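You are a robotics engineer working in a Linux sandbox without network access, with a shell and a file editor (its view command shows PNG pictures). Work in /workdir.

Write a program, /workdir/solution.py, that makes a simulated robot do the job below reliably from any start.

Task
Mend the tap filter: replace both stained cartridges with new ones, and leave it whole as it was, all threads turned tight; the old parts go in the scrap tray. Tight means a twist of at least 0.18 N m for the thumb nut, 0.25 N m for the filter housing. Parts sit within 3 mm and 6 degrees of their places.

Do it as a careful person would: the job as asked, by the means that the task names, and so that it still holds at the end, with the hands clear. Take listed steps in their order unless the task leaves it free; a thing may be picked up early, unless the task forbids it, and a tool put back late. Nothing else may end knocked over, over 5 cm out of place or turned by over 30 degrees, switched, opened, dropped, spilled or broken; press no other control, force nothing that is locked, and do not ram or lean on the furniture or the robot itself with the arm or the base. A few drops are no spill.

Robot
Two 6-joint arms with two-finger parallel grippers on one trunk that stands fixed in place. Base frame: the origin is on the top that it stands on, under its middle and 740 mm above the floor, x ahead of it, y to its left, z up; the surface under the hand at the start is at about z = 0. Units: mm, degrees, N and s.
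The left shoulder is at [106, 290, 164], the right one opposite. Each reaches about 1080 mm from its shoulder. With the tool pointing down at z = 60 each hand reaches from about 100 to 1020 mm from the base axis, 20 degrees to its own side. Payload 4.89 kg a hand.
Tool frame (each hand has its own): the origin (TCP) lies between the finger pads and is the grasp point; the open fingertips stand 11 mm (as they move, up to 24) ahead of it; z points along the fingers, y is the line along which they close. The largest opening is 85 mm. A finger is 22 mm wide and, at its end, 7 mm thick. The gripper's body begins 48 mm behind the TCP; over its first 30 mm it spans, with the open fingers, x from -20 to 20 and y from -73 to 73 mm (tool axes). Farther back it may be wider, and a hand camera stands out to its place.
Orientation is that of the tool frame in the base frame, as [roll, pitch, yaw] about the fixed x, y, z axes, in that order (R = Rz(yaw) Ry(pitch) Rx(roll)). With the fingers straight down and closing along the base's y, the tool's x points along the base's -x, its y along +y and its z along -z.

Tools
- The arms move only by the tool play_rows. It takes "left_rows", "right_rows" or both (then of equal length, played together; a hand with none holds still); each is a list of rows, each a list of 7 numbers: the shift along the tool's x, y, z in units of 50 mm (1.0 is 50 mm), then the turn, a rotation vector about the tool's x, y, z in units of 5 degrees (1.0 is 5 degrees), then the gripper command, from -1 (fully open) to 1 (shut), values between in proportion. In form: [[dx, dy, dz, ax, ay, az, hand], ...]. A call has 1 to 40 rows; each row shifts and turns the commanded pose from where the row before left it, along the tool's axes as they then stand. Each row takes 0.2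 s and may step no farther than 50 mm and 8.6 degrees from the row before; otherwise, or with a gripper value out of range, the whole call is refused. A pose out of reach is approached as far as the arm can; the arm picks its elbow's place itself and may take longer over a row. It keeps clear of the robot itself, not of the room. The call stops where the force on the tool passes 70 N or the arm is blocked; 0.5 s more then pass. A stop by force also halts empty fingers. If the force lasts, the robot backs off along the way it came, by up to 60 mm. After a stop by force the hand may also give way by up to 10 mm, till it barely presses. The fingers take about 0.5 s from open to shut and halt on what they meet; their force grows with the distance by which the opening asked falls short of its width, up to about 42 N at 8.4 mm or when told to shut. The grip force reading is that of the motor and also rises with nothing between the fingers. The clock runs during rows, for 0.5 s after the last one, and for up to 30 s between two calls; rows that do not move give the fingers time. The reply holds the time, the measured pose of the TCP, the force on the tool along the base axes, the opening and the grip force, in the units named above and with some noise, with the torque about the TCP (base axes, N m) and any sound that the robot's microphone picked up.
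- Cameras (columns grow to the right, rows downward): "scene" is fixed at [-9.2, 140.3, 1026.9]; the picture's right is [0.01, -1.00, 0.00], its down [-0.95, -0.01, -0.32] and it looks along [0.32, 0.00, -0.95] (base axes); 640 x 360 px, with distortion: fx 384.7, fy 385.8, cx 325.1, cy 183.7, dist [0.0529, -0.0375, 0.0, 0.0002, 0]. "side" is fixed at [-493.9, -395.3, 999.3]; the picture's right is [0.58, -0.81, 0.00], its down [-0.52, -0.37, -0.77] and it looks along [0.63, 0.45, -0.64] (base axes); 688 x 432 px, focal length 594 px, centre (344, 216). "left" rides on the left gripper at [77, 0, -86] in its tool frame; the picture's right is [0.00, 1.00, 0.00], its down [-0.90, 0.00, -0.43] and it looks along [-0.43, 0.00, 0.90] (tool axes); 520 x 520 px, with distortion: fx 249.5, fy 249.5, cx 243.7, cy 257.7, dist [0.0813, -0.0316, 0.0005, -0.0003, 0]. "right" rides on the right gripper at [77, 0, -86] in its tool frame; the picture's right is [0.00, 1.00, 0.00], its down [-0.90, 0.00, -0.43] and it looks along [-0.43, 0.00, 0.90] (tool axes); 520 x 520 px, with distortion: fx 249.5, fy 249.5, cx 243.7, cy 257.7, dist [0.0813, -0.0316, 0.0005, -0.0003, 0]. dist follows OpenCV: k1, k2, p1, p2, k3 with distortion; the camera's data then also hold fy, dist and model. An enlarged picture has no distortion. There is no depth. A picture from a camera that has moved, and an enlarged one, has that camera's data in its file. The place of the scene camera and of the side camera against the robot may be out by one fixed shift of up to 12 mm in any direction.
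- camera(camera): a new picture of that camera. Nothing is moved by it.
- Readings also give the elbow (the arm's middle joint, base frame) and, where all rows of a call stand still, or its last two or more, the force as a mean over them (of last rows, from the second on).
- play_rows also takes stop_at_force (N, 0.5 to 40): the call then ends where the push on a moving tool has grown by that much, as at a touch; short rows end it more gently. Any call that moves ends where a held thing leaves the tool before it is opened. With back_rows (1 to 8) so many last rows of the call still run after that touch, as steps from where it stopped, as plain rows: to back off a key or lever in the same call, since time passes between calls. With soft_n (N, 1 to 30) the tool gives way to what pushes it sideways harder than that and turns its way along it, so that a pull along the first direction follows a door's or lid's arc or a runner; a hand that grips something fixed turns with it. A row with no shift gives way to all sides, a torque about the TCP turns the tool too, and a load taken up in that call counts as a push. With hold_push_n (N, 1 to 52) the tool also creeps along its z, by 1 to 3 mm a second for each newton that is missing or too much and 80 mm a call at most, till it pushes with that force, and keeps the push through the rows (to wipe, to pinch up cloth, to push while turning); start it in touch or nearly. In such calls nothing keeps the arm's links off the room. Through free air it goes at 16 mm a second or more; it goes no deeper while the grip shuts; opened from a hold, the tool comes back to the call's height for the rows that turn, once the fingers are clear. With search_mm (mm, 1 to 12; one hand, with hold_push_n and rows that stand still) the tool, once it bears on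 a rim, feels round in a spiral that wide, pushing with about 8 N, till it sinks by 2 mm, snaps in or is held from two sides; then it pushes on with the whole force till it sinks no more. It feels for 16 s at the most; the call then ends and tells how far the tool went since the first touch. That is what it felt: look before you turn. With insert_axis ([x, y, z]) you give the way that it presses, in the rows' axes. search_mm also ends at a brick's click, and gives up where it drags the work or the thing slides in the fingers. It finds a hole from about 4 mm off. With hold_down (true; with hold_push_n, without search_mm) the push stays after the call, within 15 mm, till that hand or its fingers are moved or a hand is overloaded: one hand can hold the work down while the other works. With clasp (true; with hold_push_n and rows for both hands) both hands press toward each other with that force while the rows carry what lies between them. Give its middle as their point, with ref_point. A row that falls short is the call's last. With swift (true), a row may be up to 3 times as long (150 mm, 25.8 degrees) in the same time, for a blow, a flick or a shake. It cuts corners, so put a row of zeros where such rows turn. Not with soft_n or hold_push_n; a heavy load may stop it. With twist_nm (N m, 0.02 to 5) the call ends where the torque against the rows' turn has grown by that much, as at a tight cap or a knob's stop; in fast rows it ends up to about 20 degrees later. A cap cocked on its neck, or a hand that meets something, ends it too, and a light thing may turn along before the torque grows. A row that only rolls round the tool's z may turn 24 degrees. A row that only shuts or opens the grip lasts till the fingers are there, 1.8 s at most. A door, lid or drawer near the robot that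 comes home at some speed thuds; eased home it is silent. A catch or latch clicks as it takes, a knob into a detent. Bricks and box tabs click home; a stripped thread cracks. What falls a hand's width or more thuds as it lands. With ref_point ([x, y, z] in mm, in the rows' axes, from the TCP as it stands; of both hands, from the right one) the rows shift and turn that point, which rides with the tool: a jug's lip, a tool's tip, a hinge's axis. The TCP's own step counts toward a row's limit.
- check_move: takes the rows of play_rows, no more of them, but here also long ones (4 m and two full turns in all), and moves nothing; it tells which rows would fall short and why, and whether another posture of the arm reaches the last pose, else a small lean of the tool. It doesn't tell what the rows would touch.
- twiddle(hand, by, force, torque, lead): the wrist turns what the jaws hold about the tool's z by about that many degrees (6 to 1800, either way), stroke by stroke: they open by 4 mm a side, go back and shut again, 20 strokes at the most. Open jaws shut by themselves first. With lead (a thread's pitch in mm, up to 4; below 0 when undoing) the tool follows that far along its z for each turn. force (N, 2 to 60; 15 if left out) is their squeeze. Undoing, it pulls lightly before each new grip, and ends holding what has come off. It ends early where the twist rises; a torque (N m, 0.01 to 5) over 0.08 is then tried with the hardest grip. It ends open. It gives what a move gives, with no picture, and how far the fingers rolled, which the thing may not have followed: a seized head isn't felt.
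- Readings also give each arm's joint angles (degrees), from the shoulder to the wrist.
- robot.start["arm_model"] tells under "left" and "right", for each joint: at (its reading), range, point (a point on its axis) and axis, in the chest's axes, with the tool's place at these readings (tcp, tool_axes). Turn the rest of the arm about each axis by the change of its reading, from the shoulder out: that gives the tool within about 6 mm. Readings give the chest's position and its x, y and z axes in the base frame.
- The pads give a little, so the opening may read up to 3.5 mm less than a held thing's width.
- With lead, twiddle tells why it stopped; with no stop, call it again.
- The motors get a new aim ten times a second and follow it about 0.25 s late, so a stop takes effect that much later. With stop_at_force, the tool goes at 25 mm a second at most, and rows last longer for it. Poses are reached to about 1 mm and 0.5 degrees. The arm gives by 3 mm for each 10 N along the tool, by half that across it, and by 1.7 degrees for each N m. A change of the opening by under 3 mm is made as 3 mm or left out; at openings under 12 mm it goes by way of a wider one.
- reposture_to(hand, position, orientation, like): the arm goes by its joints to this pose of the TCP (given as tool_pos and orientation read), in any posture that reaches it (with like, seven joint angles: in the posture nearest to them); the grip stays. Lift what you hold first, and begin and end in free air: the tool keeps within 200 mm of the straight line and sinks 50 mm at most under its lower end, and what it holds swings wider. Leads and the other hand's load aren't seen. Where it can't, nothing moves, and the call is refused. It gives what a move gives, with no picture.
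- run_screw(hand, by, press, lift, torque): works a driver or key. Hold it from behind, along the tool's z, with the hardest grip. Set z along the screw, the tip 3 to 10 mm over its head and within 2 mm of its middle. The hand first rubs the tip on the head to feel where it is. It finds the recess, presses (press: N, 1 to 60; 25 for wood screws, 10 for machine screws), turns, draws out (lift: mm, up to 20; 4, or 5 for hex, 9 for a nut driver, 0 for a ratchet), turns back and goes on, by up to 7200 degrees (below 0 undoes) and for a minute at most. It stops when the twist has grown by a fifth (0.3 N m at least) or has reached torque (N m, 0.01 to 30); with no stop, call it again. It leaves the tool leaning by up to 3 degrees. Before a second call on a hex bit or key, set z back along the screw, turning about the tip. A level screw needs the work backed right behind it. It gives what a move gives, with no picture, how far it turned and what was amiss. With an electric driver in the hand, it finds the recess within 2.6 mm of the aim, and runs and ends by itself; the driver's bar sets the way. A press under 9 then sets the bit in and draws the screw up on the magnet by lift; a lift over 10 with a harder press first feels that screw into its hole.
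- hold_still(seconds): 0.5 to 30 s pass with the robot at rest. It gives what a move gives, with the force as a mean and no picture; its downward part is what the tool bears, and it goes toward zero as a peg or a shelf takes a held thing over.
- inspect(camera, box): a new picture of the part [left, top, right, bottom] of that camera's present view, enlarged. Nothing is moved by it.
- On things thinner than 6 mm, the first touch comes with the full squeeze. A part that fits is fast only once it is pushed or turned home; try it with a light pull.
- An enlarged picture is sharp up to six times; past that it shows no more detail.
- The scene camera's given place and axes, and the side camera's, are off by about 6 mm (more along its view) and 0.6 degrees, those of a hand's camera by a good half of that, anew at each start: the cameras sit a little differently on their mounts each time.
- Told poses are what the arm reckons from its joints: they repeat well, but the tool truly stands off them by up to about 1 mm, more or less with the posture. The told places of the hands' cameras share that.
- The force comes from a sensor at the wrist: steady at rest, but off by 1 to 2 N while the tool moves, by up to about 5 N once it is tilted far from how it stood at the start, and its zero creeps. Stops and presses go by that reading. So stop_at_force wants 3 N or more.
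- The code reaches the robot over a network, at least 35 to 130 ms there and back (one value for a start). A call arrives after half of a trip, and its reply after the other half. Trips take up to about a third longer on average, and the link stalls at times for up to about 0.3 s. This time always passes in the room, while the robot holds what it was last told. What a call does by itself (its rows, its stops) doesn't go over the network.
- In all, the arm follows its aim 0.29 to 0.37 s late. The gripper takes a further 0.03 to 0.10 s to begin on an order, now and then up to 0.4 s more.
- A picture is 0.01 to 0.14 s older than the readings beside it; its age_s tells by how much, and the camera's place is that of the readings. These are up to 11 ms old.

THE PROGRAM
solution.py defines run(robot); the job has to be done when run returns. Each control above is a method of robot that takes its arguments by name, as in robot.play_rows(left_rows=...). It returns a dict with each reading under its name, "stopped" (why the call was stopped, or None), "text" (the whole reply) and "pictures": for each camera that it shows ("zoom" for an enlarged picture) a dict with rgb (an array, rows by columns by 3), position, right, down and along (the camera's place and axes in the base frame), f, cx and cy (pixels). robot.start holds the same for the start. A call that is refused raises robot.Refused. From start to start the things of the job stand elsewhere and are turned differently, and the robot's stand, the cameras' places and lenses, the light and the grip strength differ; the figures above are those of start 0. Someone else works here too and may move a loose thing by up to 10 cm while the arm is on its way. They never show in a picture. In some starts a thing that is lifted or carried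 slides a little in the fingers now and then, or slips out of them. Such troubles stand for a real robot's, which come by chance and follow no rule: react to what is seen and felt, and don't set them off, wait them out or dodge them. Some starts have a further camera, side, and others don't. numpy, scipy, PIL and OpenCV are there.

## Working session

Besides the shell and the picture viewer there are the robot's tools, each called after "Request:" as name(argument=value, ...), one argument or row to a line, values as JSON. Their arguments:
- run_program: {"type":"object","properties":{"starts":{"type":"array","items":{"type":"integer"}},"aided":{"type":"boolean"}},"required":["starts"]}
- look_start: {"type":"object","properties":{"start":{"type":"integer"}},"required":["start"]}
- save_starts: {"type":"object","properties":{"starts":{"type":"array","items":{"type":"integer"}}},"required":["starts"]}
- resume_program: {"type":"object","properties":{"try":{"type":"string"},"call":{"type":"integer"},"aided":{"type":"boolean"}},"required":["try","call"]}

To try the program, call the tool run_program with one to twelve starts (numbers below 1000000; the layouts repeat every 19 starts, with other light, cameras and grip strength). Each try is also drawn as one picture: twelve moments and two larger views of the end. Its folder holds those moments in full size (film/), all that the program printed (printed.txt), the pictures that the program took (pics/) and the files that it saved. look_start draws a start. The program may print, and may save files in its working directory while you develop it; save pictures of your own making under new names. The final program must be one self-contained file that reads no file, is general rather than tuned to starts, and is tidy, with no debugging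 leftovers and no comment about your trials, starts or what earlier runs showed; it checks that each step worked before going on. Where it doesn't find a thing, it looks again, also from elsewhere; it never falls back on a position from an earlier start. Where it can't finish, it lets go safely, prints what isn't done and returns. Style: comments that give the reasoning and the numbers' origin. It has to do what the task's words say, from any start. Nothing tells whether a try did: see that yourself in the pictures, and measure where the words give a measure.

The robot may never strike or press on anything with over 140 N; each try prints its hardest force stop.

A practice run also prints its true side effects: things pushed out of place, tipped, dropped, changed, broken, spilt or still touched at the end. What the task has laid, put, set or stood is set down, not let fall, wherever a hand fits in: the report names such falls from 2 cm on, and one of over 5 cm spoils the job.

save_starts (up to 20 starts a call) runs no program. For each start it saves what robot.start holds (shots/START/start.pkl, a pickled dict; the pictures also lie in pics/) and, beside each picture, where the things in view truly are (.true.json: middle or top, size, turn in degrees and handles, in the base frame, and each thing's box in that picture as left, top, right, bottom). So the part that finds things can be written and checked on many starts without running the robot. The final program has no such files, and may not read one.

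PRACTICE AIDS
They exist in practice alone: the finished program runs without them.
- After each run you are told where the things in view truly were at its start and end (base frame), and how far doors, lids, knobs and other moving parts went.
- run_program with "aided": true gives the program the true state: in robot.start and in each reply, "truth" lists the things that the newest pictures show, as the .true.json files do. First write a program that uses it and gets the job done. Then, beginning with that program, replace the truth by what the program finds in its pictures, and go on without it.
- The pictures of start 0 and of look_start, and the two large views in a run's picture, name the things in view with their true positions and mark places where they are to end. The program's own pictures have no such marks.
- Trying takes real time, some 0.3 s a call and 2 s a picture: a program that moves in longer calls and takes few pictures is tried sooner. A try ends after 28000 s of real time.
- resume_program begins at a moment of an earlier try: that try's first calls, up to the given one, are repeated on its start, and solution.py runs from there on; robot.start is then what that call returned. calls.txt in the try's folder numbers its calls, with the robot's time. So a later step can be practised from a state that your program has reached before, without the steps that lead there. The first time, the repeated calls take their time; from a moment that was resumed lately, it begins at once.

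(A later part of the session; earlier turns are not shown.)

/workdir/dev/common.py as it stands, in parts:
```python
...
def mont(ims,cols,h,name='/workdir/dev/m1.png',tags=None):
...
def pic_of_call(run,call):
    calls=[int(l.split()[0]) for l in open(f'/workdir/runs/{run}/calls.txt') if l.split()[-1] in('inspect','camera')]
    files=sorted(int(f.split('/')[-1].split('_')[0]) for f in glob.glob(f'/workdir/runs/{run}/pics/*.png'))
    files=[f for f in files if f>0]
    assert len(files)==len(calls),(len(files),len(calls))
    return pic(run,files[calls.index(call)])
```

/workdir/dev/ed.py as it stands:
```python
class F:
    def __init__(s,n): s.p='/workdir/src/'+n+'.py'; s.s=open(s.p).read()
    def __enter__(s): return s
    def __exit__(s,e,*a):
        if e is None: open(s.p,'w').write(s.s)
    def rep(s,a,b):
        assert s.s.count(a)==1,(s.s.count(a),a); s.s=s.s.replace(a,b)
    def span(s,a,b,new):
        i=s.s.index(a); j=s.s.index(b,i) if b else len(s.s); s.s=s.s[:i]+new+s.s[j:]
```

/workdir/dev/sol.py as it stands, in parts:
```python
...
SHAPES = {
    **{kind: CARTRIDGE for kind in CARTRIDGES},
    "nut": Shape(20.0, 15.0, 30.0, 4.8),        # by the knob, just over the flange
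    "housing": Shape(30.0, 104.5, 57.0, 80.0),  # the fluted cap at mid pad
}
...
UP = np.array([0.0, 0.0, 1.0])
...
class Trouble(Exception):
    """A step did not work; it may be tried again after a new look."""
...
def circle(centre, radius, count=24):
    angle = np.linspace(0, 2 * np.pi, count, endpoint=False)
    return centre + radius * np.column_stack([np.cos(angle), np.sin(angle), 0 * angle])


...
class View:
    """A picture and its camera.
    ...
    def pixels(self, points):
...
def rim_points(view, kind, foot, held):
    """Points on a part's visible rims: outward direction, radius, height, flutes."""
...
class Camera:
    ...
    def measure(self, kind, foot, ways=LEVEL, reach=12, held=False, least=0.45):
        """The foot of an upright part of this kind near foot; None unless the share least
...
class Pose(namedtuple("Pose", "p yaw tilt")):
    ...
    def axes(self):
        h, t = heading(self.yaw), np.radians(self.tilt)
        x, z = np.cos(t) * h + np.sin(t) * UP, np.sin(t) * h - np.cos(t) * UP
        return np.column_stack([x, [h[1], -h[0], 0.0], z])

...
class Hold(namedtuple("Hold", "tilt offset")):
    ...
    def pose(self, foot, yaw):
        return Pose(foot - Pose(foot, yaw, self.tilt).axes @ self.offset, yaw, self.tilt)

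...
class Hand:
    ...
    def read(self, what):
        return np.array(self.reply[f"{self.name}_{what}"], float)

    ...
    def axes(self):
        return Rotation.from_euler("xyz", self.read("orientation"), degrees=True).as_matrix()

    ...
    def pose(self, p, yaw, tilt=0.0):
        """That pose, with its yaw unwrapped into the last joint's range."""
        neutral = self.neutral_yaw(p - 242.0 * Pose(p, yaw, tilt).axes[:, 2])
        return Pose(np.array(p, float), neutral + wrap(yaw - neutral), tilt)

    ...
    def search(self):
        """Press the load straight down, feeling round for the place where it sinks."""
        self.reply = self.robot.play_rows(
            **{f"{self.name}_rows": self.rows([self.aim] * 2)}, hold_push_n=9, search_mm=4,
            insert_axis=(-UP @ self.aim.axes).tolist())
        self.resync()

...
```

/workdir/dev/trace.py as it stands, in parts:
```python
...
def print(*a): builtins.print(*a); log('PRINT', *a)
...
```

Request:
run_program(
  starts=[19,20,21,130,131,132,133,134,135,136,137,138],
)

```text
start 19: the program ran to its end; ended at 764 s after 491 calls; force stops 0; side effects: none; picture: runs/017_start19/film.png
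truly, at the start (base frame, mm): bowl seal middle [219.0, 102.0, 31.0], turned -94.0 degrees; sediment cartridge middle [113.0, 87.0, 2.0], turned 104.0 degrees; carbon cartridge middle [219.0, 102.0, 69.0], turned -94.0 degrees; sediment cartridge middle [135.0, -195.0, 2.0], turned 90.0 degrees; resin cartridge middle [219.0, 102.0, 103.0], turned -94.0 degrees; thumb nut middle [219.0, 102.0, 119.0], turned -94.0 degrees; filter housing middle [219.0, 102.0, 86.0], turned -94.0 degrees; stained cartridge middle [219.0, 102.0, 52.0], turned -94.0 degrees; stained cartridge middle [219.0, 102.0, 86.0], turned -94.0 degrees; scrap top [314.0, -93.0, -3.0], turned 61.0 degrees; leaflet middle [567.0, 207.0, 126.0], turned -100.0 degrees; scrap tray middle [314.0, -93.0, 7.0], turned 61.0 degrees
truly, at the end (base frame, mm): bowl seal middle [219.0, 102.0, 31.0], turned -94.0 degrees; sediment cartridge middle [219.0, 102.0, 52.0], turned 134.0 degrees; carbon cartridge middle [219.0, 103.0, 69.0], turned -95.0 degrees; sediment cartridge middle [219.0, 103.0, 86.0], turned 91.0 degrees; resin cartridge middle [220.0, 102.0, 103.0], turned -95.0 degrees; thumb nut middle [219.0, 102.0, 119.0], turned 153.0 degrees; filter housing middle [219.0, 102.0, 86.0], turned 43.0 degrees; stained cartridge middle [330.0, -70.0, 6.0], turned -125.0 degrees; stained cartridge middle [299.0, -117.0, 6.0], turned 156.0 degrees; scrap top [314.0, -93.0, -3.0], turned 61.0 degrees
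The nut is tightened to 0.3 N m.
The housing is tightened to 0.4 N m.
The filter is mended, and the old cartridges lie in the tray.

start 20: the program ran to its end; ended at 765 s after 418 calls; force stops 0; side effects: none; picture: runs/017_start20/film.png
truly, at the start (base frame, mm): bowl seal middle [314.0, 100.0, 34.0], turned -98.0 degrees; sediment cartridge middle [111.0, -89.0, 4.0], turned 46.0 degrees; carbon cartridge middle [314.0, 100.0, 71.0], turned -98.0 degrees; sediment cartridge middle [219.0, 170.0, 4.0], turned 42.0 degrees; resin cartridge middle [314.0, 100.0, 105.0], turned -98.0 degrees; filter housing middle [314.0, 100.0, 88.0], turned -98.0 degrees; stained cartridge middle [314.0, 100.0, 54.0], turned -98.0 degrees; stained cartridge middle [314.0, 100.0, 88.0], turned -98.0 degrees; scrap top [292.0, -127.0, 0.0], turned -95.0 degrees; leaflet middle [594.0, -5.0, 129.0], turned -108.0 degrees; scrap tray middle [292.0, -127.0, 10.0], turned -95.0 degrees
truly, at the end (base frame, mm): bowl seal middle [314.0, 100.0, 34.0], turned -98.0 degrees; sediment cartridge middle [313.0, 100.0, 88.0], turned 46.0 degrees; carbon cartridge middle [314.0, 101.0, 71.0], turned -98.0 degrees; sediment cartridge middle [314.0, 101.0, 54.0], turned 42.0 degrees; resin cartridge middle [313.0, 100.0, 105.0], turned -97.0 degrees; filter housing middle [314.0, 100.0, 88.0], turned 33.0 degrees; stained cartridge middle [296.0, -99.0, 8.0], turned -138.0 degrees; stained cartridge middle [291.0, -155.0, 8.0], turned -168.0 degrees; scrap top [292.0, -127.0, 0.0], turned -95.0 degrees; leaflet middle [594.0, -5.0, 129.0], turned -108.0 degrees
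The nut is tightened to 0.3 N m.
The housing is tightened to 0.4 N m.
The filter is mended, and the old cartridges lie in the tray.

start 21: the program ran to its end; ended at 716 s after 500 calls; force stops 0; side effects: none; picture: runs/017_start21/film.png
truly, at the start (base frame, mm): bowl seal middle [226.0, 141.0, 32.0], turned -78.0 degrees; sediment cartridge middle [134.0, 105.0, 2.0], turned -165.0 degrees; carbon cartridge middle [226.0, 141.0, 69.0], turned -78.0 degrees; sediment cartridge middle [180.0, -20.0, 2.0], turned 147.0 degrees; resin cartridge middle [226.0, 141.0, 103.0], turned -78.0 degrees; filter housing middle [226.0, 141.0, 86.0], turned -78.0 degrees; stained cartridge middle [226.0, 141.0, 52.0], turned -78.0 degrees; stained cartridge middle [226.0, 141.0, 86.0], turned -78.0 degrees; scrap top [326.0, -154.0, -2.0], turned -88.0 degrees; leaflet middle [545.0, 83.0, 126.0], turned -83.0 degrees
truly, at the end (base frame, mm): bowl seal middle [226.0, 141.0, 32.0], turned -78.0 degrees; sediment cartridge middle [225.0, 141.0, 86.0], turned -168.0 degrees; carbon cartridge middle [226.0, 141.0, 69.0], turned -76.0 degrees; sediment cartridge middle [225.0, 140.0, 52.0], turned 167.0 degrees; resin cartridge middle [226.0, 141.0, 103.0], turned -91.0 degrees; thumb nut middle [296.0, -59.0, 1.0], turned 102.0 degrees; filter housing middle [338.0, 26.0, 46.0], turned 86.0 degrees; stained cartridge middle [327.0, -127.0, 6.0], turned -98.0 degrees; stained cartridge middle [324.0, -186.0, 6.0], turned -168.0 degrees; scrap top [326.0, -154.0, -2.0], turned -87.0 degrees; scrap tray middle [326.0, -154.0, 8.0], turned -87.0 degrees; leaflet middle [545.0, 83.0, 126.0], turned -83.0 degrees
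Trouble with the nut: it sits askew in the fingers
Trouble with the nut: the fingers shut to 7.6 mm, which is not its width
Trouble with the nut: it is not where it was last seen
Trouble with the nut: it is not where it was last seen
Trouble with the nut: it is not where it was last seen
Trouble with the nut: it is not where it was last seen
Stopped: gave up on the nut. Not done: tighten the nut; tighten the housing; see the old cartridges lie in the tray.

start 130: the program ran to its end; ended at 770 s after 416 calls; force stops 0; side effects: none; picture: runs/017_start130/film.png
truly, at the start (base frame, mm): bowl seal middle [212.0, 96.0, 35.0], turned -103.0 degrees; sediment cartridge middle [291.0, 32.0, 6.0], turned -84.0 degrees; carbon cartridge middle [212.0, 96.0, 73.0], turned -103.0 degrees; sediment cartridge middle [81.0, -40.0, 6.0], turned -21.0 degrees; resin cartridge middle [212.0, 96.0, 107.0], turned -103.0 degrees; filter housing middle [212.0, 96.0, 89.0], turned -103.0 degrees; stained cartridge middle [212.0, 96.0, 56.0], turned -103.0 degrees; stained cartridge middle [212.0, 96.0, 90.0], turned -103.0 degrees; scrap top [230.0, -95.0, 1.0], turned -94.0 degrees; leaflet middle [461.0, -69.0, 130.0], turned -98.0 degrees
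truly, at the end (base frame, mm): bowl seal middle [212.0, 96.0, 35.0], turned -103.0 degrees; sediment cartridge middle [212.0, 95.0, 90.0], turned -84.0 degrees; carbon cartridge middle [212.0, 95.0, 73.0], turned -103.0 degrees; sediment cartridge middle [212.0, 96.0, 56.0], turned -21.0 degrees; resin cartridge middle [213.0, 95.0, 107.0], turned -103.0 degrees; filter housing middle [212.0, 96.0, 89.0], turned 0.0 degrees; stained cartridge middle [234.0, -66.0, 10.0], turned -113.0 degrees; stained cartridge middle [226.0, -124.0, 10.0], turned 176.0 degrees; scrap top [231.0, -95.0, 1.0], turned -94.0 degrees; leaflet middle [461.0, -69.0, 130.0], turned -98.0 degrees
The nut is tightened to 0.3 N m.
The housing is tightened to 0.4 N m.
The filter is mended, and the old cartridges lie in the tray.

start 131: the program ran to its end; ended at 771 s after 422 calls; force stops 0; side effects: none; picture: runs/017_start131/film.png
truly, at the start (base frame, mm): bowl seal middle [277.0, 170.0, 29.0], turned -77.0 degrees; sediment cartridge middle [198.0, 19.0, -1.0], turned 20.0 degrees; carbon cartridge middle [277.0, 170.0, 66.0], turned -77.0 degrees; sediment cartridge middle [64.0, -123.0, -1.0], turned -59.0 degrees; resin cartridge middle [277.0, 170.0, 100.0], turned -77.0 degrees; filter housing middle [277.0, 170.0, 83.0], turned -77.0 degrees; stained cartridge middle [277.0, 170.0, 49.0], turned -77.0 degrees; stained cartridge middle [277.0, 170.0, 83.0], turned -77.0 degrees; scrap top [305.0, -122.0, -5.0], turned -67.0 degrees; leaflet middle [579.0, 101.0, 124.0], turned -87.0 degrees
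truly, at the end (base frame, mm): bowl seal middle [277.0, 170.0, 29.0], turned -77.0 degrees; sediment cartridge middle [277.0, 171.0, 83.0], turned 20.0 degrees; carbon cartridge middle [277.0, 171.0, 66.0], turned -76.0 degrees; sediment cartridge middle [277.0, 171.0, 49.0], turned -59.0 degrees; resin cartridge middle [277.0, 171.0, 100.0], turned -86.0 degrees; filter housing middle [277.0, 170.0, 83.0], turned 101.0 degrees; stained cartridge middle [295.0, -97.0, 3.0], turned -127.0 degrees; stained cartridge middle [314.0, -150.0, 3.0], turned -138.0 degrees; scrap top [305.0, -122.0, -5.0], turned -67.0 degrees; leaflet middle [579.0, 101.0, 124.0], turned -87.0 degrees
Trouble with the new cartridge: it is not where it was last seen
The nut is tightened to 0.3 N m.
The housing is tightened to 0.4 N m.
The filter is mended, and the old cartridges lie in the tray.

start 132: the program ran to its end; ended at 720 s after 404 calls; force stops 0; side effects: none; picture: runs/017_start132/film.png
truly, at the start (base frame, mm): sediment cartridge middle [98.0, -39.0, 0.0], turned 87.0 degrees; carbon cartridge middle [259.0, 99.0, 67.0], turned -102.0 degrees; sediment cartridge middle [102.0, -169.0, 0.0], turned 19.0 degrees; resin cartridge middle [259.0, 99.0, 101.0], turned -102.0 degrees; filter housing middle [259.0, 99.0, 83.0], turned -102.0 degrees; stained cartridge middle [259.0, 99.0, 50.0], turned -102.0 degrees; stained cartridge middle [259.0, 99.0, 84.0], turned -102.0 degrees; scrap top [304.0, -118.0, -5.0], turned -109.0 degrees; leaflet middle [609.0, 113.0, 124.0], turned -115.0 degrees; scrap tray middle [304.0, -118.0, 5.0], turned -109.0 degrees
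truly, at the end (base frame, mm): bowl seal middle [259.0, 99.0, 29.0], turned -102.0 degrees; sediment cartridge middle [259.0, 99.0, 84.0], turned 86.0 degrees; carbon cartridge middle [259.0, 99.0, 67.0], turned -102.0 degrees; sediment cartridge middle [259.0, 100.0, 50.0], turned 19.0 degrees; resin cartridge middle [258.0, 100.0, 101.0], turned -101.0 degrees; filter housing middle [259.0, 99.0, 83.0], turned 34.0 degrees; stained cartridge middle [315.0, -91.0, 4.0], turned -131.0 degrees; stained cartridge middle [293.0, -145.0, 4.0], turned 169.0 degrees; scrap top [304.0, -118.0, -5.0], turned -109.0 degrees; leaflet middle [609.0, 113.0, 124.0], turned -115.0 degrees
The nut is tightened to 0.3 N m.
The housing is tightened to 0.4 N m.
The filter is mended, and the old cartridges lie in the tray.

start 133: the program ran to its end; ended at 881 s after 669 calls; force stops 0; side effects: none; picture: runs/017_start133/film.png
truly, at the start (base frame, mm): bowl seal middle [219.0, 102.0, 37.0], turned -94.0 degrees; sediment cartridge middle [113.0, 87.0, 8.0], turned 104.0 degrees; carbon cartridge middle [219.0, 102.0, 75.0], turned -94.0 degrees; sediment cartridge middle [135.0, -195.0, 8.0], turned 90.0 degrees; resin cartridge middle [219.0, 102.0, 109.0], turned -94.0 degrees; filter housing middle [219.0, 102.0, 91.0], turned -94.0 degrees; stained cartridge middle [219.0, 102.0, 58.0], turned -94.0 degrees; stained cartridge middle [219.0, 102.0, 92.0], turned -94.0 degrees; scrap top [314.0, -93.0, 3.0], turned 61.0 degrees; leaflet middle [567.0, 207.0, 132.0], turned -100.0 degrees; scrap tray middle [314.0, -93.0, 13.0], turned 61.0 degrees
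truly, at the end (base frame, mm): bowl seal middle [219.0, 102.0, 37.0], turned -94.0 degrees; sediment cartridge middle [219.0, 103.0, 58.0], turned 134.0 degrees; carbon cartridge middle [220.0, 102.0, 75.0], turned -94.0 degrees; sediment cartridge middle [219.0, 102.0, 92.0], turned 90.0 degrees; resin cartridge middle [219.0, 102.0, 109.0], turned -93.0 degrees; filter housing middle [219.0, 102.0, 91.0], turned 86.0 degrees; stained cartridge middle [329.0, -68.0, 12.0], turned -95.0 degrees; stained cartridge middle [298.0, -117.0, 12.0], turned 156.0 degrees; scrap top [314.0, -93.0, 3.0], turned 61.0 degrees; scrap tray middle [314.0, -93.0, 13.0], turned 61.0 degrees
Trouble with the nut: it sits askew in the fingers
Trouble with the nut: it sits askew in the fingers
Trouble with the nut: it sits askew in the fingers
Trouble with the nut: it sits askew in the fingers
Trouble with the nut: it sits askew in the fingers
The nut is tightened to 0.3 N m.
The housing is tightened to 0.4 N m.
The filter is mended, and the old cartridges lie in the tray.

start 134: the program ran to its end; ended at 749 s after 429 calls; force stops 0; side effects: none; picture: runs/017_start134/film.png
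truly, at the start (base frame, mm): bowl seal middle [314.0, 100.0, 34.0], turned -98.0 degrees; sediment cartridge middle [111.0, -89.0, 5.0], turned 46.0 degrees; carbon cartridge middle [314.0, 100.0, 71.0], turned -98.0 degrees; sediment cartridge middle [219.0, 170.0, 5.0], turned 42.0 degrees; resin cartridge middle [314.0, 100.0, 105.0], turned -98.0 degrees; thumb nut middle [314.0, 100.0, 121.0], turned -98.0 degrees; filter housing middle [314.0, 100.0, 88.0], turned -98.0 degrees; stained cartridge middle [314.0, 100.0, 55.0], turned -98.0 degrees; stained cartridge middle [314.0, 100.0, 88.0], turned -98.0 degrees; scrap top [292.0, -127.0, 0.0], turned -95.0 degrees; leaflet middle [594.0, -5.0, 129.0], turned -108.0 degrees; scrap tray middle [292.0, -127.0, 10.0], turned -95.0 degrees
truly, at the end (base frame, mm): bowl seal middle [314.0, 100.0, 34.0], turned -98.0 degrees; sediment cartridge middle [314.0, 100.0, 55.0], turned 47.0 degrees; carbon cartridge middle [313.0, 100.0, 72.0], turned -89.0 degrees; sediment cartridge middle [313.0, 100.0, 88.0], turned 37.0 degrees; resin cartridge middle [313.0, 100.0, 105.0], turned -107.0 degrees; thumb nut middle [314.0, 100.0, 121.0], turned 76.0 degrees; filter housing middle [314.0, 100.0, 88.0], turned 32.0 degrees; stained cartridge middle [296.0, -99.0, 9.0], turned -148.0 degrees; stained cartridge middle [292.0, -157.0, 9.0], turned -158.0 degrees; scrap top [292.0, -127.0, 0.0], turned -95.0 degrees; leaflet middle [594.0, -5.0, 129.0], turned -108.0 degrees
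Trouble with the new cartridge: it is not between the fingers
The nut is tightened to 0.3 N m.
The housing is tightened to 0.4 N m.
The filter is mended, and the old cartridges lie in the tray.

start 135: the program ran to its end; ended at 779 s after 432 calls; force stops 0; side effects: none; picture: runs/017_start135/film.png
truly, at the start (base frame, mm): bowl seal middle [226.0, 141.0, 31.0], turned -78.0 degrees; sediment cartridge middle [134.0, 105.0, 1.0], turned -165.0 degrees; carbon cartridge middle [226.0, 141.0, 68.0], turned -78.0 degrees; sediment cartridge middle [180.0, -20.0, 1.0], turned 147.0 degrees; resin cartridge middle [226.0, 141.0, 102.0], turned -78.0 degrees; filter housing middle [226.0, 141.0, 85.0], turned -78.0 degrees; stained cartridge middle [226.0, 141.0, 51.0], turned -78.0 degrees; stained cartridge middle [226.0, 141.0, 85.0], turned -78.0 degrees; scrap top [326.0, -154.0, -3.0], turned -88.0 degrees; leaflet middle [545.0, 83.0, 125.0], turned -83.0 degrees; scrap tray middle [326.0, -154.0, 7.0], turned -88.0 degrees
truly, at the end (base frame, mm): bowl seal middle [226.0, 141.0, 31.0], turned -78.0 degrees; sediment cartridge middle [226.0, 141.0, 85.0], turned -165.0 degrees; carbon cartridge middle [226.0, 140.0, 68.0], turned -74.0 degrees; sediment cartridge middle [226.0, 140.0, 51.0], turned 177.0 degrees; resin cartridge middle [226.0, 141.0, 102.0], turned -79.0 degrees; filter housing middle [226.0, 141.0, 85.0], turned 79.0 degrees; stained cartridge middle [326.0, -127.0, 5.0], turned -99.0 degrees; stained cartridge middle [325.0, -184.0, 5.0], turned -168.0 degrees; scrap top [326.0, -153.0, -3.0], turned -88.0 degrees; leaflet middle [545.0, 83.0, 125.0], turned -83.0 degrees; scrap tray middle [326.0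, -153.0, 7.0], turned -88.0 degrees
Trouble with the nut: it sits askew in the fingers
The nut is tightened to 0.3 N m.
The housing is tightened to 0.4 N m.
The filter is mended, and the old cartridges lie in the tray.

start 136: the program ran to its end; ended at 818 s after 441 calls; force stops 0; side effects: none; picture: runs/017_start136/film.png
truly, at the start (base frame, mm): bowl seal middle [286.0, 161.0, 36.0], turned -120.0 degrees; sediment cartridge middle [127.0, 184.0, 6.0], turned 169.0 degrees; carbon cartridge middle [286.0, 161.0, 73.0], turned -120.0 degrees; sediment cartridge middle [150.0, 43.0, 6.0], turned 91.0 degrees; resin cartridge middle [286.0, 161.0, 107.0], turned -120.0 degrees; filter housing middle [286.0, 161.0, 90.0], turned -120.0 degrees; stained cartridge middle [286.0, 161.0, 56.0], turned -120.0 degrees; stained cartridge middle [286.0, 161.0, 90.0], turned -120.0 degrees; scrap top [233.0, -140.0, 2.0], turned 2.0 degrees; leaflet middle [527.0, 144.0, 130.0], turned -136.0 degrees
truly, at the end (base frame, mm): bowl seal middle [286.0, 161.0, 36.0], turned -120.0 degrees; sediment cartridge middle [285.0, 161.0, 56.0], turned 169.0 degrees; carbon cartridge middle [287.0, 161.0, 73.0], turned -101.0 degrees; sediment cartridge middle [286.0, 161.0, 90.0], turned 91.0 degrees; resin cartridge middle [286.0, 161.0, 107.0], turned -130.0 degrees; filter housing middle [286.0, 161.0, 90.0], turned 63.0 degrees; stained cartridge middle [263.0, -139.0, 10.0], turned -120.0 degrees; stained cartridge middle [202.0, -139.0, 10.0], turned -121.0 degrees; scrap top [233.0, -140.0, 2.0], turned 2.0 degrees; leaflet middle [527.0, 144.0, 130.0], turned -136.0 degrees; scrap tray middle [233.0, -140.0, 12.0], turned 2.0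 degrees
Trouble with the nut: it is not where it was last seen
The nut is tightened to 0.3 N m.
The housing is tightened to 0.4 N m.
The filter is mended, and the old cartridges lie in the tray.

start 137: the program ran to its end; ended at 814 s after 430 calls; force stops 0; side effects: none; picture: runs/017_start137/film.png
truly, at the start (base frame, mm): bowl seal middle [284.0, 241.0, 28.0], turned -82.0 degrees; sediment cartridge middle [165.0, 187.0, -1.0], turned 118.0 degrees; carbon cartridge middle [284.0, 241.0, 65.0], turned -82.0 degrees; sediment cartridge middle [284.0, 113.0, -1.0], turned -119.0 degrees; resin cartridge middle [284.0, 241.0, 99.0], turned -82.0 degrees; thumb nut middle [284.0, 241.0, 115.0], turned -82.0 degrees; filter housing middle [284.0, 241.0, 82.0], turned -82.0 degrees; stained cartridge middle [284.0, 241.0, 49.0], turned -82.0 degrees; stained cartridge middle [284.0, 241.0, 82.0], turned -82.0 degrees; scrap top [177.0, -51.0, -6.0], turned -142.0 degrees; leaflet middle [505.0, 364.0, 123.0], turned -91.0 degrees; scrap tray middle [177.0, -51.0, 4.0], turned -142.0 degrees
truly, at the end (base frame, mm): bowl seal middle [284.0, 241.0, 28.0], turned -82.0 degrees; sediment cartridge middle [284.0, 241.0, 82.0], turned 115.0 degrees; carbon cartridge middle [284.0, 241.0, 66.0], turned -82.0 degrees; sediment cartridge middle [283.0, 240.0, 49.0], turned -119.0 degrees; resin cartridge middle [284.0, 241.0, 99.0], turned -112.0 degrees; thumb nut middle [284.0, 241.0, 115.0], turned 134.0 degrees; filter housing middle [284.0, 241.0, 82.0], turned 65.0 degrees; stained cartridge middle [200.0, -33.0, 3.0], turned -52.0 degrees; stained cartridge middle [149.0, -67.0, 3.0], turned -82.0 degrees; scrap top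 [177.0, -51.0, -6.0], turned -142.0 degrees
Trouble with the new cartridge: it is not between the fingers
The nut is tightened to 0.3 N m.
The housing is tightened to 0.4 N m.
The filter is mended, and the old cartridges lie in the tray.

start 138: the program ran to its end; ended at 738 s after 425 calls; force stops 0; side effects: none; picture: runs/017_start138/film.png
truly, at the start (base frame, mm): bowl seal middle [274.0, 110.0, 37.0], turned -101.0 degrees; sediment cartridge middle [117.0, 17.0, 8.0], turned -140.0 degrees; carbon cartridge middle [274.0, 110.0, 75.0], turned -101.0 degrees; sediment cartridge middle [148.0, 115.0, 8.0], turned -77.0 degrees; resin cartridge middle [274.0, 110.0, 109.0], turned -101.0 degrees; thumb nut middle [274.0, 110.0, 124.0], turned -101.0 degrees; filter housing middle [274.0, 110.0, 91.0], turned -101.0 degrees; stained cartridge middle [274.0, 110.0, 58.0], turned -101.0 degrees; stained cartridge middle [274.0, 110.0, 92.0], turned -101.0 degrees; scrap top [207.0, -137.0, 3.0], turned -91.0 degrees; leaflet middle [530.0, -52.0, 132.0], turned -89.0 degrees
truly, at the end (base frame, mm): bowl seal middle [274.0, 110.0, 37.0], turned -101.0 degrees; sediment cartridge middle [274.0, 110.0, 58.0], turned -139.0 degrees; carbon cartridge middle [274.0, 110.0, 75.0], turned -103.0 degrees; sediment cartridge middle [274.0, 110.0, 92.0], turned -76.0 degrees; resin cartridge middle [274.0, 111.0, 109.0], turned -113.0 degrees; thumb nut middle [274.0, 110.0, 125.0], turned 39.0 degrees; filter housing middle [274.0, 110.0, 91.0], turned 67.0 degrees; stained cartridge middle [209.0, -108.0, 12.0], turned -111.0 degrees; stained cartridge middle [206.0, -165.0, 12.0], turned 179.0 degrees; scrap top [207.0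, -137.0, 3.0], turned -91.0 degrees; leaflet middle [530.0, -52.0, 132.0], turned -89.0 degrees
The nut is tightened to 0.3 N m.
The housing is tightened to 0.4 N m.
The filter is mended, and the old cartridges lie in the tray.
```

```bash
cd /workdir && for s in 21 133 135; do echo == $s; grep -E "measure right nut|PRINT|STOP|HEARD" runs/017_start$s/out.txt | sed -E 's/ +/ /g; s/\[\[.*\]\]/WAYS/' | cut -c1-170 | head -14; done; echo; for d in runs/01[67]_*; do grep -h -A2 "lower_on_rod  right nut" $d/out.txt | grep -m1 -oE "d=\[.*face=[0-9.]+" | tr '\n' ' '; done
```

```text
== 21
 128.6 measure right nut [225.5 140.7 111.6] -> [225.9 140.5 111.6] d=[ 0.4 -0.2 0. ] q=0.73 face=1.00 ways=2 held=False call=90 
 233.2 measure right nut [327.2 217. -6.4] -> [328.1 217.7 -6.4] d=[0.8 0.7 0. ] q=0.83 face=1.00 ways=2 held=False call=137 
 513.5 measure right nut [328.1 217.7 -6.4] -> [328. 217.6 -6.4] d=[-0.1 -0.1 0. ] q=0.92 face=1.00 ways=2 held=False call=314 
 517.9 measure right nut [328. 217.6 -6.4] -> [328.6 217.3 -6.4] d=[ 0.7 -0.3 0. ] q=0.77 face=1.00 ways=2 held=True call=317 
 525.5 measure right nut [225.3 140.5 146.4] WAYS -> [222.6 142.3 142.2] d=[-2.7 1.8 -4.2] q=0.83 face=1.00 ways=2 held=True call=322 
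 525.5 PRINT Trouble with the nut: it sits askew in the fingers
 539.1 measure right nut [327.2 217. -6.4] -> [326.4 217.7 -6.4] d=[-0.8 0.7 0. ] q=0.87 face=1.00 ways=2 held=False call=330 
 540.4 measure right nut [225.5 140.7 119.1] -> None 
 540.4 measure right nut [332.5 215. -6.4] -> [326.4 217.7 -6.4] d=[-6.1 2.7 0. ] q=0.92 face=1.00 ways=2 held=False call=333 
 543.8 measure right nut [326.4 217.7 -6.4] -> [326.4 217.5 -6.4] d=[ 0. -0.2 0. ] q=0.92 face=1.00 ways=2 held=False call=337 
 548.2 measure right nut [326.4 217.5 -6.4] -> [326.6 217.5 -6.4] d=[ 0.2 -0.1 0. ] q=0.80 face=1.00 ways=2 held=True call=340 
 556.9 measure right nut [225.8 140. 146.5] WAYS -> [224.2 141. 143.5] d=[-1.5 1. -3. ] q=0.78 face=1.00 ways=2 held=True call=346 
 574.8 PRINT Trouble with the nut: the fingers shut to 7.6 mm, which is not its width
 580.6 measure right nut [225.5 140.7 118.2] -> None d=[2.9 2.8 0. ] q=0.33 face=0.06 ways=2 held=False call=362 
== 133
 123.1 measure right nut [219. 102.4 117.3] -> [218.8 102.2 117.3] d=[-0.2 -0.2 0. ] q=0.77 face=1.00 ways=2 held=False call=93 
 226.7 measure right nut [206.9 -28.8 -0.7] -> [207. -28.9 -0.7] d=[ 0.1 -0.1 0. ] q=0.86 face=1.00 ways=2 held=False call=139 
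 489.1 measure right nut [207. -28.9 -0.7] -> [207.2 -28.2 -0.7] d=[0.2 0.7 0. ] q=0.78 face=1.00 ways=2 held=False call=448 
 493.3 measure right nut [207.2 -28.2 -0.7] -> [207.2 -28.2 -0.7] d=[ 0. -0. 0.] q=0.68 face=1.00 ways=2 held=True call=451 
 501.9 measure right nut [218.7 102.6 152.4] WAYS -> [217.2 104.1 149.9] d=[-1.5 1.5 -2.5] q=0.74 face=1.00 ways=2 held=True call=458 
 501.9 PRINT Trouble with the nut: it sits askew in the fingers
 516.8 measure right nut [206.9 -28.8 -0.7] -> [206.7 -28.8 -0.7] d=[-0.2 -0.1 0. ] q=0.78 face=1.00 ways=2 held=False call=468 
 518.0 measure right nut [219. 102.4 124.8] -> None 
 518.0 measure right nut [210. -35. -0.7] -> [206.7 -28.9 -0.7] d=[-3.3 6.1 0. ] q=0.77 face=1.00 ways=2 held=False call=471 
 521.2 measure right nut [206.7 -28.9 -0.7] -> [206.5 -28.6 -0.7] d=[-0.2 0.2 0. ] q=0.81 face=1.00 ways=2 held=False call=475 
 525.3 measure right nut [206.5 -28.6 -0.7] -> [206.7 -28.9 -0.7] d=[ 0.2 -0.2 0. ] q=0.68 face=1.00 ways=2 held=True call=478 
 532.6 measure right nut [218.5 102.4 151.9] WAYS -> [216.8 104.2 148.6] d=[-1.7 1.8 -3.3] q=0.78 face=1.00 ways=2 held=True call=483 
 532.6 PRINT Trouble with the nut: it sits askew in the fingers
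 545.7 measure right nut [206.9 -28.8 -0.7] -> [207.1 -28.4 -0.7] d=[0.2 0.3 0. ] q=0.78 face=1.00 ways=2 held=False call=491 
== 135
 129.5 measure right nut [225.5 140.6 110.6] -> [225.7 140.5 110.6] d=[ 0.2 -0. 0. ] q=0.77 face=1.00 ways=2 held=False call=91 
 232.2 measure right nut [327.2 217. -7.4] -> [327.6 217. -7.4] d=[0.3 0. 0. ] q=0.86 face=1.00 ways=2 held=False call=137 
 404.4 STOP play_rows stopped in row 2 (right hand): it sank and bears again, or is held from two sides; the commanded pose is now the measured one
 501.9 measure right nut [327.6 217. -7.4] -> [327.4 217.2 -7.4] d=[-0.1 0.2 0. ] q=0.91 face=1.00 ways=2 held=False call=313 
 506.3 measure right nut [327.4 217.2 -7.4] -> [327.7 217.2 -7.4] d=[ 0.3 -0. 0. ] q=0.75 face=1.00 ways=2 held=True call=316 
 513.8 measure right nut [225.7 140.7 146.2] WAYS -> [223.7 141.6 143.8] d=[-2. 1. -2.4] q=0.76 face=1.00 ways=2 held=True call=321 
 513.8 PRINT Trouble with the nut: it sits askew in the fingers
 528.2 measure right nut [327.2 217. -7.4] -> [326.9 217.6 -7.4] d=[-0.3 0.6 0. ] q=0.81 face=1.00 ways=2 held=False call=330 
 529.4 measure right nut [225.5 140.6 118.1] -> None 
 529.4 measure right nut [332.5 215. -7.4] -> [326.9 217.7 -7.4] d=[-5.6 2.7 0. ] q=0.81 face=1.00 ways=2 held=False call=333 
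 532.8 measure right nut [326.9 217.7 -7.4] -> [327.2 217.6 -7.4] d=[ 0.3 -0. 0. ] q=0.89 face=1.00 ways=2 held=False call=337 
 537.1 measure right nut [327.2 217.6 -7.4] -> [327.3 217.4 -7.4] d=[ 0. -0.3 0. ] q=0.78 face=1.00 ways=2 held=True call=340 
 544.6 measure right nut [225.6 140.7 145.5] WAYS -> [223.9 141.5 142.5] d=[-1.7 0.8 -3. ] q=0.79 face=1.00 ways=2 held=True call=345 
 667.1 STOP twiddle the twist at the wrist rose to the torque asked for

d=[-1.5  0.7 -1.8] q=0.78 face=0.54 d=[ 0.1  0.1 -0.3] q=0.93 face=1.00 d=[ 0.9  0.5 -0.5] q=0.92 face=1.00 d=[-2.6  0.7 -3.3] q=0.78 face=0.54 d=[-0.  -0.  -0.8] q=0.96 face=1.00 d=[ 0.4  0.5 -1.1] q=0.91 face=1.00 d=[-0.1 -0.7 -0.5] q=0.92 face=1.00 d=[-1.   0.2 -1.4] q=0.79 face=0.60 d=[-0.2  0.4 -0.1] q=0.91 face=1.00 d=[-0.5 -0.2 -1.2] q=0.95 face=1.00 d=[ 0.   0.  -1.1] q=0.95 face=1.00 d=[ 0.  -0.4 -0.8] q=0.88 face=1.00 d=[-0.2 -0.1 -0.4] q=0.96 face=1.00 d=[ 0.2  0.2 -0.7] q=0.95 face=1.00 d=[-1.5  1.5 -2.5] q=0.74 face=1.00 d=[-0.2 -0.1 -0.8] q=0.93 face=1.00 d=[-2.   1.  -2.4] q=0.76 face=1.00 d=[ 0.  -0.1 -1.5] q=0.97 face=1.00 d=[-1.4 -0.1 -1.8] q=0.75 face=0.58 d=[ 0.1  0.1 -1.1] q=0.95 face=1.00 d=[-1.7  0.7 -2.3] q=0.77 face=0.54 d=[ 0.1  0.3 -0.9] q=0.89 face=1.00 d=[-2.7  1.8 -4.2] q=0.83 face=1.00 
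```

```bash
cd /workdir/dev && cat > show.py <<'E'
from sol import *
from common import *
import sys
def fitview(run,call):
    f=[f for f in pickle.load(open(f'../runs/{run}/fits.pkl','rb')) if f['call']==call][-1]
    v=View(pic_of_call(run,call),np.zeros(6),f['grey']); v.position,v.axes=f['position'],f['axes']; return v,f
def draw(v,kind,foot,held,col,im):
    out,r,z,_=rim_points(v,kind,foot,held)
    for u in v.pixels(foot+out*r[:,None]+UP*z[:,None])[::2]: cv2.circle(im,tuple(np.int_(np.round(u))),2,col,-1)
if __name__=='__main__':
    ims=[];tags=[]
    for a in sys.argv[1:]:
        r,s,c=a.split(':'); v,f=fitview(f'{r}_start{s}',int(c)); im=v.picture['rgb'].copy()
        draw(v,f['kind'],f['foot'],f['held'],(255,0,0),im); draw(v,f['kind'],f['res'][0],f['held'],(0,255,255),im)
        ims.append(im); tags.append(a)
    mont(ims,min(len(ims),3),500,tags=tags)
E
for s in 136 137 130; do grep -h -A2 "lower_on_rod  right nut" ../runs/017_start$s/out.txt | grep -oE "call=[0-9]+"; done; python show.py 017:21:322 017:21:346 017:133:458 017:21:317 017:133:451 017:130:$(grep -h -A2 "lower_on_rod  right nut" ../runs/017_start130/out.txt | grep -oE "call=[0-9]+" | cut -d= -f2)
```

```text
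call=354
call=344
call=329
```

View /workdir/dev/m1.png

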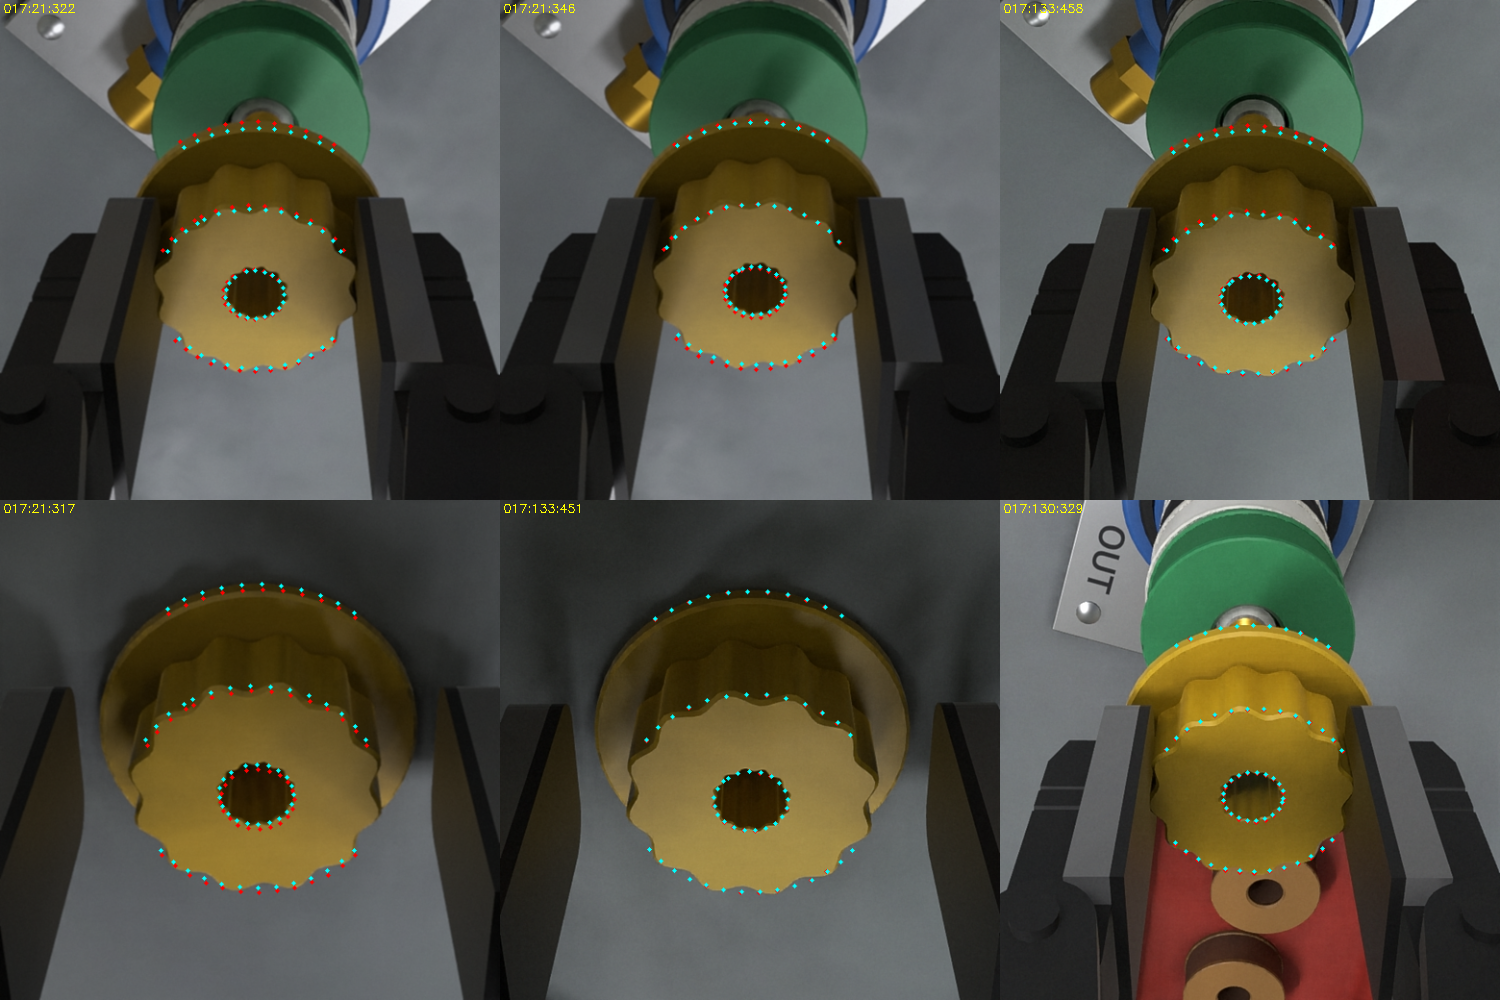

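```bash
cd /workdir/dev && cat > t27.py <<'E'
from sol import *
from common import *
R={}
for d in sorted(glob.glob('../runs/01[67]_*')):
    try: F=pickle.load(open(d+'/fits.pkl','rb'))
    except: continue
    for f in F:
        if f['held'] and f['ways'][0][2]==1:
            top=f['foot']+UP*SHAPES[f['kind']].height; s=top-f['position']; s/=np.linalg.norm(s); dd=f['res'][0]-f['foot']
            ac=np.cross(s,f['axes'][:,0]); R.setdefault(f['kind'],[]).append((dd@ac,dd@s,f['res'][1],d.split('/')[-1],f['call']))
for k,v in R.items():
    a=np.array([x[:3] for x in v]); print(k,len(v),'across',np.percentile(a[:,0],[0,5,50,95,100]).round(1),'along',np.percentile(a[:,1],[0,5,50,95,100]).round(1),'q',np.percentile(a[:,2],[0,5,50]).round(2))
    print('   ',[(round(float(x[0]),1),round(float(x[1]),1),round(x[2],2),x[3],x[4]) for x in v if abs(x[0])>0.9 or x[2]<0.6])
E
python t27.py; grep -E "measure .* nut" ../runs/017_start21/out.txt | sed -n '12,30p' | sed -E 's/ +/ /g' | cut -c1-150 | grep call
```

```text
new 46 across [-0.9 -0.8 -0.1  0.5  0.9] along [-1.6 -1.1 -0.   0.8  2.8] q [0.67 0.72 0.87]
    [(0.9, -0.5, 0.8, '016_start24', 279)]
carbon 23 across [-1.  -0.9 -0.1  0.5  0.5] along [-1.8 -1.7 -0.5  0.   0.5] q [0.65 0.68 0.83]
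    [(-1.0, -1.0, 0.72, '016_start19', 260), (-1.0, -1.2, 0.72, '017_start19', 272)]
resin 23 across [-1.3 -1.  -0.4  0.4  0.4] along [-1.9 -1.8 -0.9  0.3  0.6] q [0.72 0.77 0.93]
    [(-1.3, -0.2, 0.96, '016_start34', 300), (-1.0, -1.3, 0.72, '017_start133', 438)]
nut 31 across [-1.2 -0.9 -0.2  0.3  0.5] along [-0.   0.3  1.7  4.5  5.3] q [0.72 0.75 0.83]
    [(-1.2, 0.7, 0.95, '016_start34', 323)]
housing 20 across [-0.6 -0.6 -0.3  0.4  0.5] along [-0.5 -0.4  0.3  0.6  0.7] q [0.78 0.82 0.91]
    []
 580.6 measure right nut [225.5 140.7 118.2] -> None d=[2.9 2.8 0. ] q=0.33 face=0.06 ways=2 held=False call=362 
 580.6 measure right nut [295. -52.5 -6.4] -> None d=[ 7. -9.3 0. ] q=0.30 face=1.00 ways=2 held=False call=363 
 580.6 measure scene nut [225.5 140.7 118.2] -> None d=[-7.1 -0.3 0. ] q=0.38 face=0.00 ways=2 held=False call=365 
 580.6 measure side nut [225.5 140.7 118.2] -> None d=[-4.6 1.6 0. ] q=0.18 face=0.00 ways=2 held=False call=367 
 585.4 measure right nut [225.5 140.7 118.2] -> None d=[2.5 0.1 0. ] q=0.34 face=0.02 ways=2 held=False call=371 
 585.4 measure right nut [295. -55. -6.4] -> None d=[ -0.4 -10.7 0. ] q=0.33 face=1.00 ways=2 held=False call=372 
 590.6 measure right nut [225.5 140.7 118.2] -> None d=[-1.3 -2.4 0. ] q=0.27 face=0.00 ways=2 held=False call=376 
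 590.6 measure right nut [295. -57.5 -6.4] -> None d=[ 4.5 -5.6 0. ] q=0.38 face=1.00 ways=2 held=False call=377 
 590.6 measure right nut [527.5 170. -6.4] -> None d=[7.9 4.3 0. ] q=0.24 face=0.94 ways=2 held=False call=378 
 595.9 measure right nut [225.5 140.7 118.2] -> None d=[-0.2 2.9 0. ] q=0.27 face=0.00 ways=2 held=False call=382 
 595.9 measure right nut [297.5 -55. -6.4] -> None d=[ 5.3 -7.7 0. ] q=0.24 face=0.50 ways=2 held=False call=383 
 598.6 measure right nut [225.5 140.7 118.2] -> None d=[4.9 6.3 0. ] q=0.19 face=0.10 ways=2 held=False call=387 
 598.6 measure right nut [295. -57.5 -6.4] -> None d=[ 4. -10.1 0. ] q=0.33 face=0.88 ways=2 held=False call=388 
 605.1 measure right nut [225.5 140.7 118.2] -> None d=[-6.2 -4.9 0. ] q=0.23 face=0.06 ways=2 held=False call=393 
 605.1 measure right nut [297.5 -57.5 -6.4] -> None d=[ 1.7 -4.1 0. ] q=0.36 face=0.96 ways=2 held=False call=394 
 610.3 measure right nut [225.5 140.7 118.2] -> None d=[6.5 6.5 0. ] q=0.27 face=0.12 ways=2 held=False call=398 
 610.3 measure right nut [295. -55. -6.4] -> None d=[-0.9 -9.2 0. ] q=0.29 face=0.96 ways=2 held=False call=399 
 614.4 measure right nut [225.5 140.7 118.2] -> None d=[ 2.2 -3.1 0. ] q=0.34 face=0.08 ways=2 held=False call=404 
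 614.4 measure right nut [297.5 -57.5 -6.4] -> None d=[ 11.1 -12. 0. ] q=0.22 face=0.52 ways=2 held=False call=405 
```

```bash
cd /workdir/dev && grep -E "measure .* nut.*-> \[" ../runs/017_start21/out.txt | sed -n '11,14p' | sed -E 's/ +/ /g' | cut -c1-150; c=$(grep -E "measure .* nut.*-> \[" ../runs/017_start21/out.txt | sed -n '11p' | grep -oE "call=[0-9]+" | cut -d= -f2); sed -i 's/mont(ims,min(len(ims),3),500,tags=tags)/mont(ims,min(len(ims),4),380,tags=tags)/' show.py; python show.py 017:21:363 017:21:372 017:21:377 017:21:$c
```

```text
 661.1 measure scene nut [297.5 -52.5 -6.4] -> [302.7 -57.5 -6.4] d=[ 5.2 -5. 0. ] q=0.48 face=0.94 ways=2 held=False call=452 
 677.6 measure scene nut [297.5 -52.5 -6.4] -> [302.6 -57.5 -6.4] d=[ 5.1 -5. 0. ] q=0.48 face=0.96 ways=2 held=False call=466 
 690.1 measure scene nut [297.5 -52.5 -6.4] -> [302.7 -57.4 -6.4] d=[ 5.2 -4.9 0. ] q=0.47 face=0.94 ways=2 held=False call=479 
 703.1 measure scene nut [297.5 -52.5 -6.4] -> [302.6 -57.5 -6.4] d=[ 5.1 -5. 0. ] q=0.47 face=0.96 ways=2 held=False call=493 
```

View /workdir/dev/m1.png

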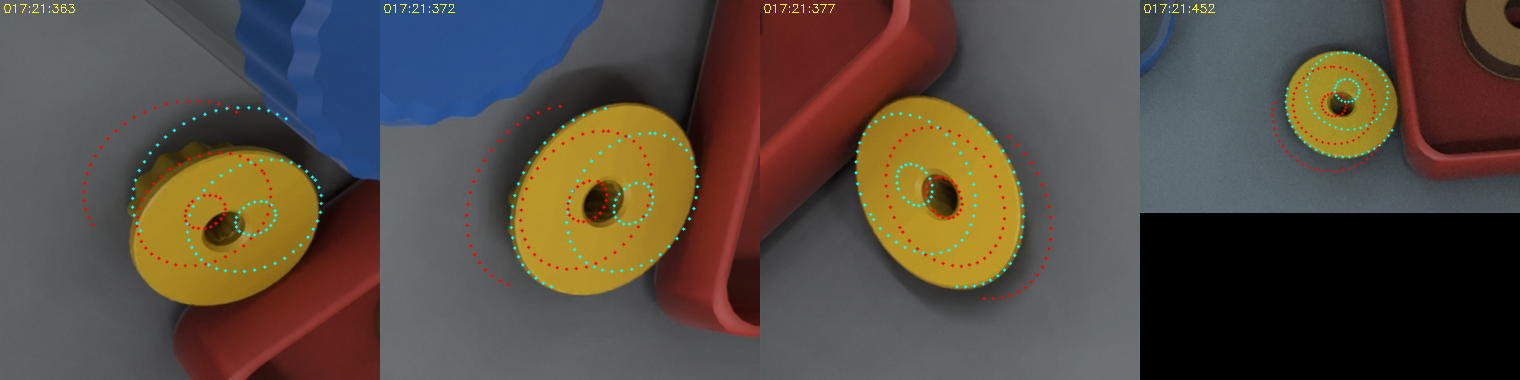

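```bash
cd /workdir/dev && python - <<'E'
from ed import F
with F('e_job') as f:
    f.span('''        # It may have slid in the fingers, along''','''        z = hand.hold.pose(part.rest''','''        # It may have slid in the fingers. The camera looks along them at a slant, so a
        # slide along them shows as one across them too.
        expected = hand.position + hand.axes @ hand.hold.offset
        seen = hand.camera.measure(part.kind, expected, [hand.axes[:, 0]], reach=9, held=True)
        if seen is None or np.linalg.norm(seen - expected) > 2.0:
            raise Trouble("it has shifted in the fingers")

''')
E
cat > t28.py <<'E'
import glob,re,sys,numpy as np
R={}
for d in sorted(glob.glob(f'../runs/{sys.argv[1]}_*')):
    L=open(d+'/out.txt').read().split('\n'); k=None
    for l in L:
        m=re.search(r'lower_on_rod +\w+ (\w+)',l)
        if m: k=m[1]
        m=re.search(r'feel \w+ \(\[(.*?)\] .* 4.00 6.00 -> True +\[(.*?)\]',l)
        if m and k: R.setdefault(k,[]).append(round(float(m[2].split()[2])-float(m[1].split()[2])-5,1)); k=None
        m=re.search(r'feel \w+ \(\[(.*?)\] .*\) 6.00 -> True +\[(.*?)\]',l)
        if m and k: R.setdefault(k+' caught',[]).append(round(float(m[2].split()[2])-float(m[1].split()[2])+7,1))
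        m=re.search(r"fingers rolled: ([\d.]+)",l)
        if m: last=float(m[1])
        m=re.search(r"The (\w+) is tightened",l)
        if m: R.setdefault('rolled '+m[1],[]).append(round(last))
for k,v in R.items(): print(k,sorted(v))
E
python t28.py '01[67]'
```

```text
new [-1.9, -1.2, -0.8, -0.7, -0.5, -0.4, -0.3, -0.2, -0.2, -0.2, -0.1, -0.1, -0.1, 0.0, 0.0, 0.1, 0.1, 0.1, 0.1, 0.1, 0.2, 0.2, 0.2, 0.2, 0.3, 0.3, 0.3, 0.3, 0.3, 0.3, 0.3, 0.4, 0.4, 0.4, 0.5, 0.5, 0.5, 0.6, 0.6, 0.7, 0.7, 0.7, 0.8, 0.9, 0.9, 1.0]
carbon [-0.4, -0.4, -0.4, -0.3, -0.1, -0.1, -0.1, -0.1, 0.1, 0.1, 0.2, 0.2, 0.2, 0.3, 0.3, 0.4, 0.4, 0.6, 0.6, 0.7, 0.7, 0.9, 0.9]
resin [-0.3, -0.1, 0.0, 0.0, 0.1, 0.2, 0.2, 0.2, 0.3, 0.3, 0.3, 0.3, 0.4, 0.4, 0.4, 0.4, 0.5, 0.5, 0.5, 0.6, 0.6, 0.8, 1.5]
nut [-0.4, -0.1, 0.0, 0.1, 0.1, 0.1, 0.2, 0.2, 0.4, 0.5, 0.6, 0.6, 0.6, 0.6, 0.9, 0.9, 1.0, 1.0, 1.3, 1.3, 1.5, 2.5, 2.8]
rolled nut [198, 221, 222, 222, 223, 224, 226, 229, 240, 247, 247, 249, 273, 351, 352, 454, 456, 456, 457, 511, 511, 511]
housing [-0.7, -0.1, 0.0, 0.0, 0.1, 0.1, 0.1, 0.1, 0.2, 0.2, 0.2, 0.4, 0.4, 0.4, 0.4, 0.5, 0.7, 0.8, 0.8, 0.8]
rolled housing [195, 196, 196, 197, 197, 198, 198, 199, 200, 201, 201, 202, 204, 220, 220, 221, 221, 222, 225, 227]
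new caught [29.4, 30.9, 46.1, 65.0]
resin caught [13.5]
carbon caught [8.6, 48.2]
```

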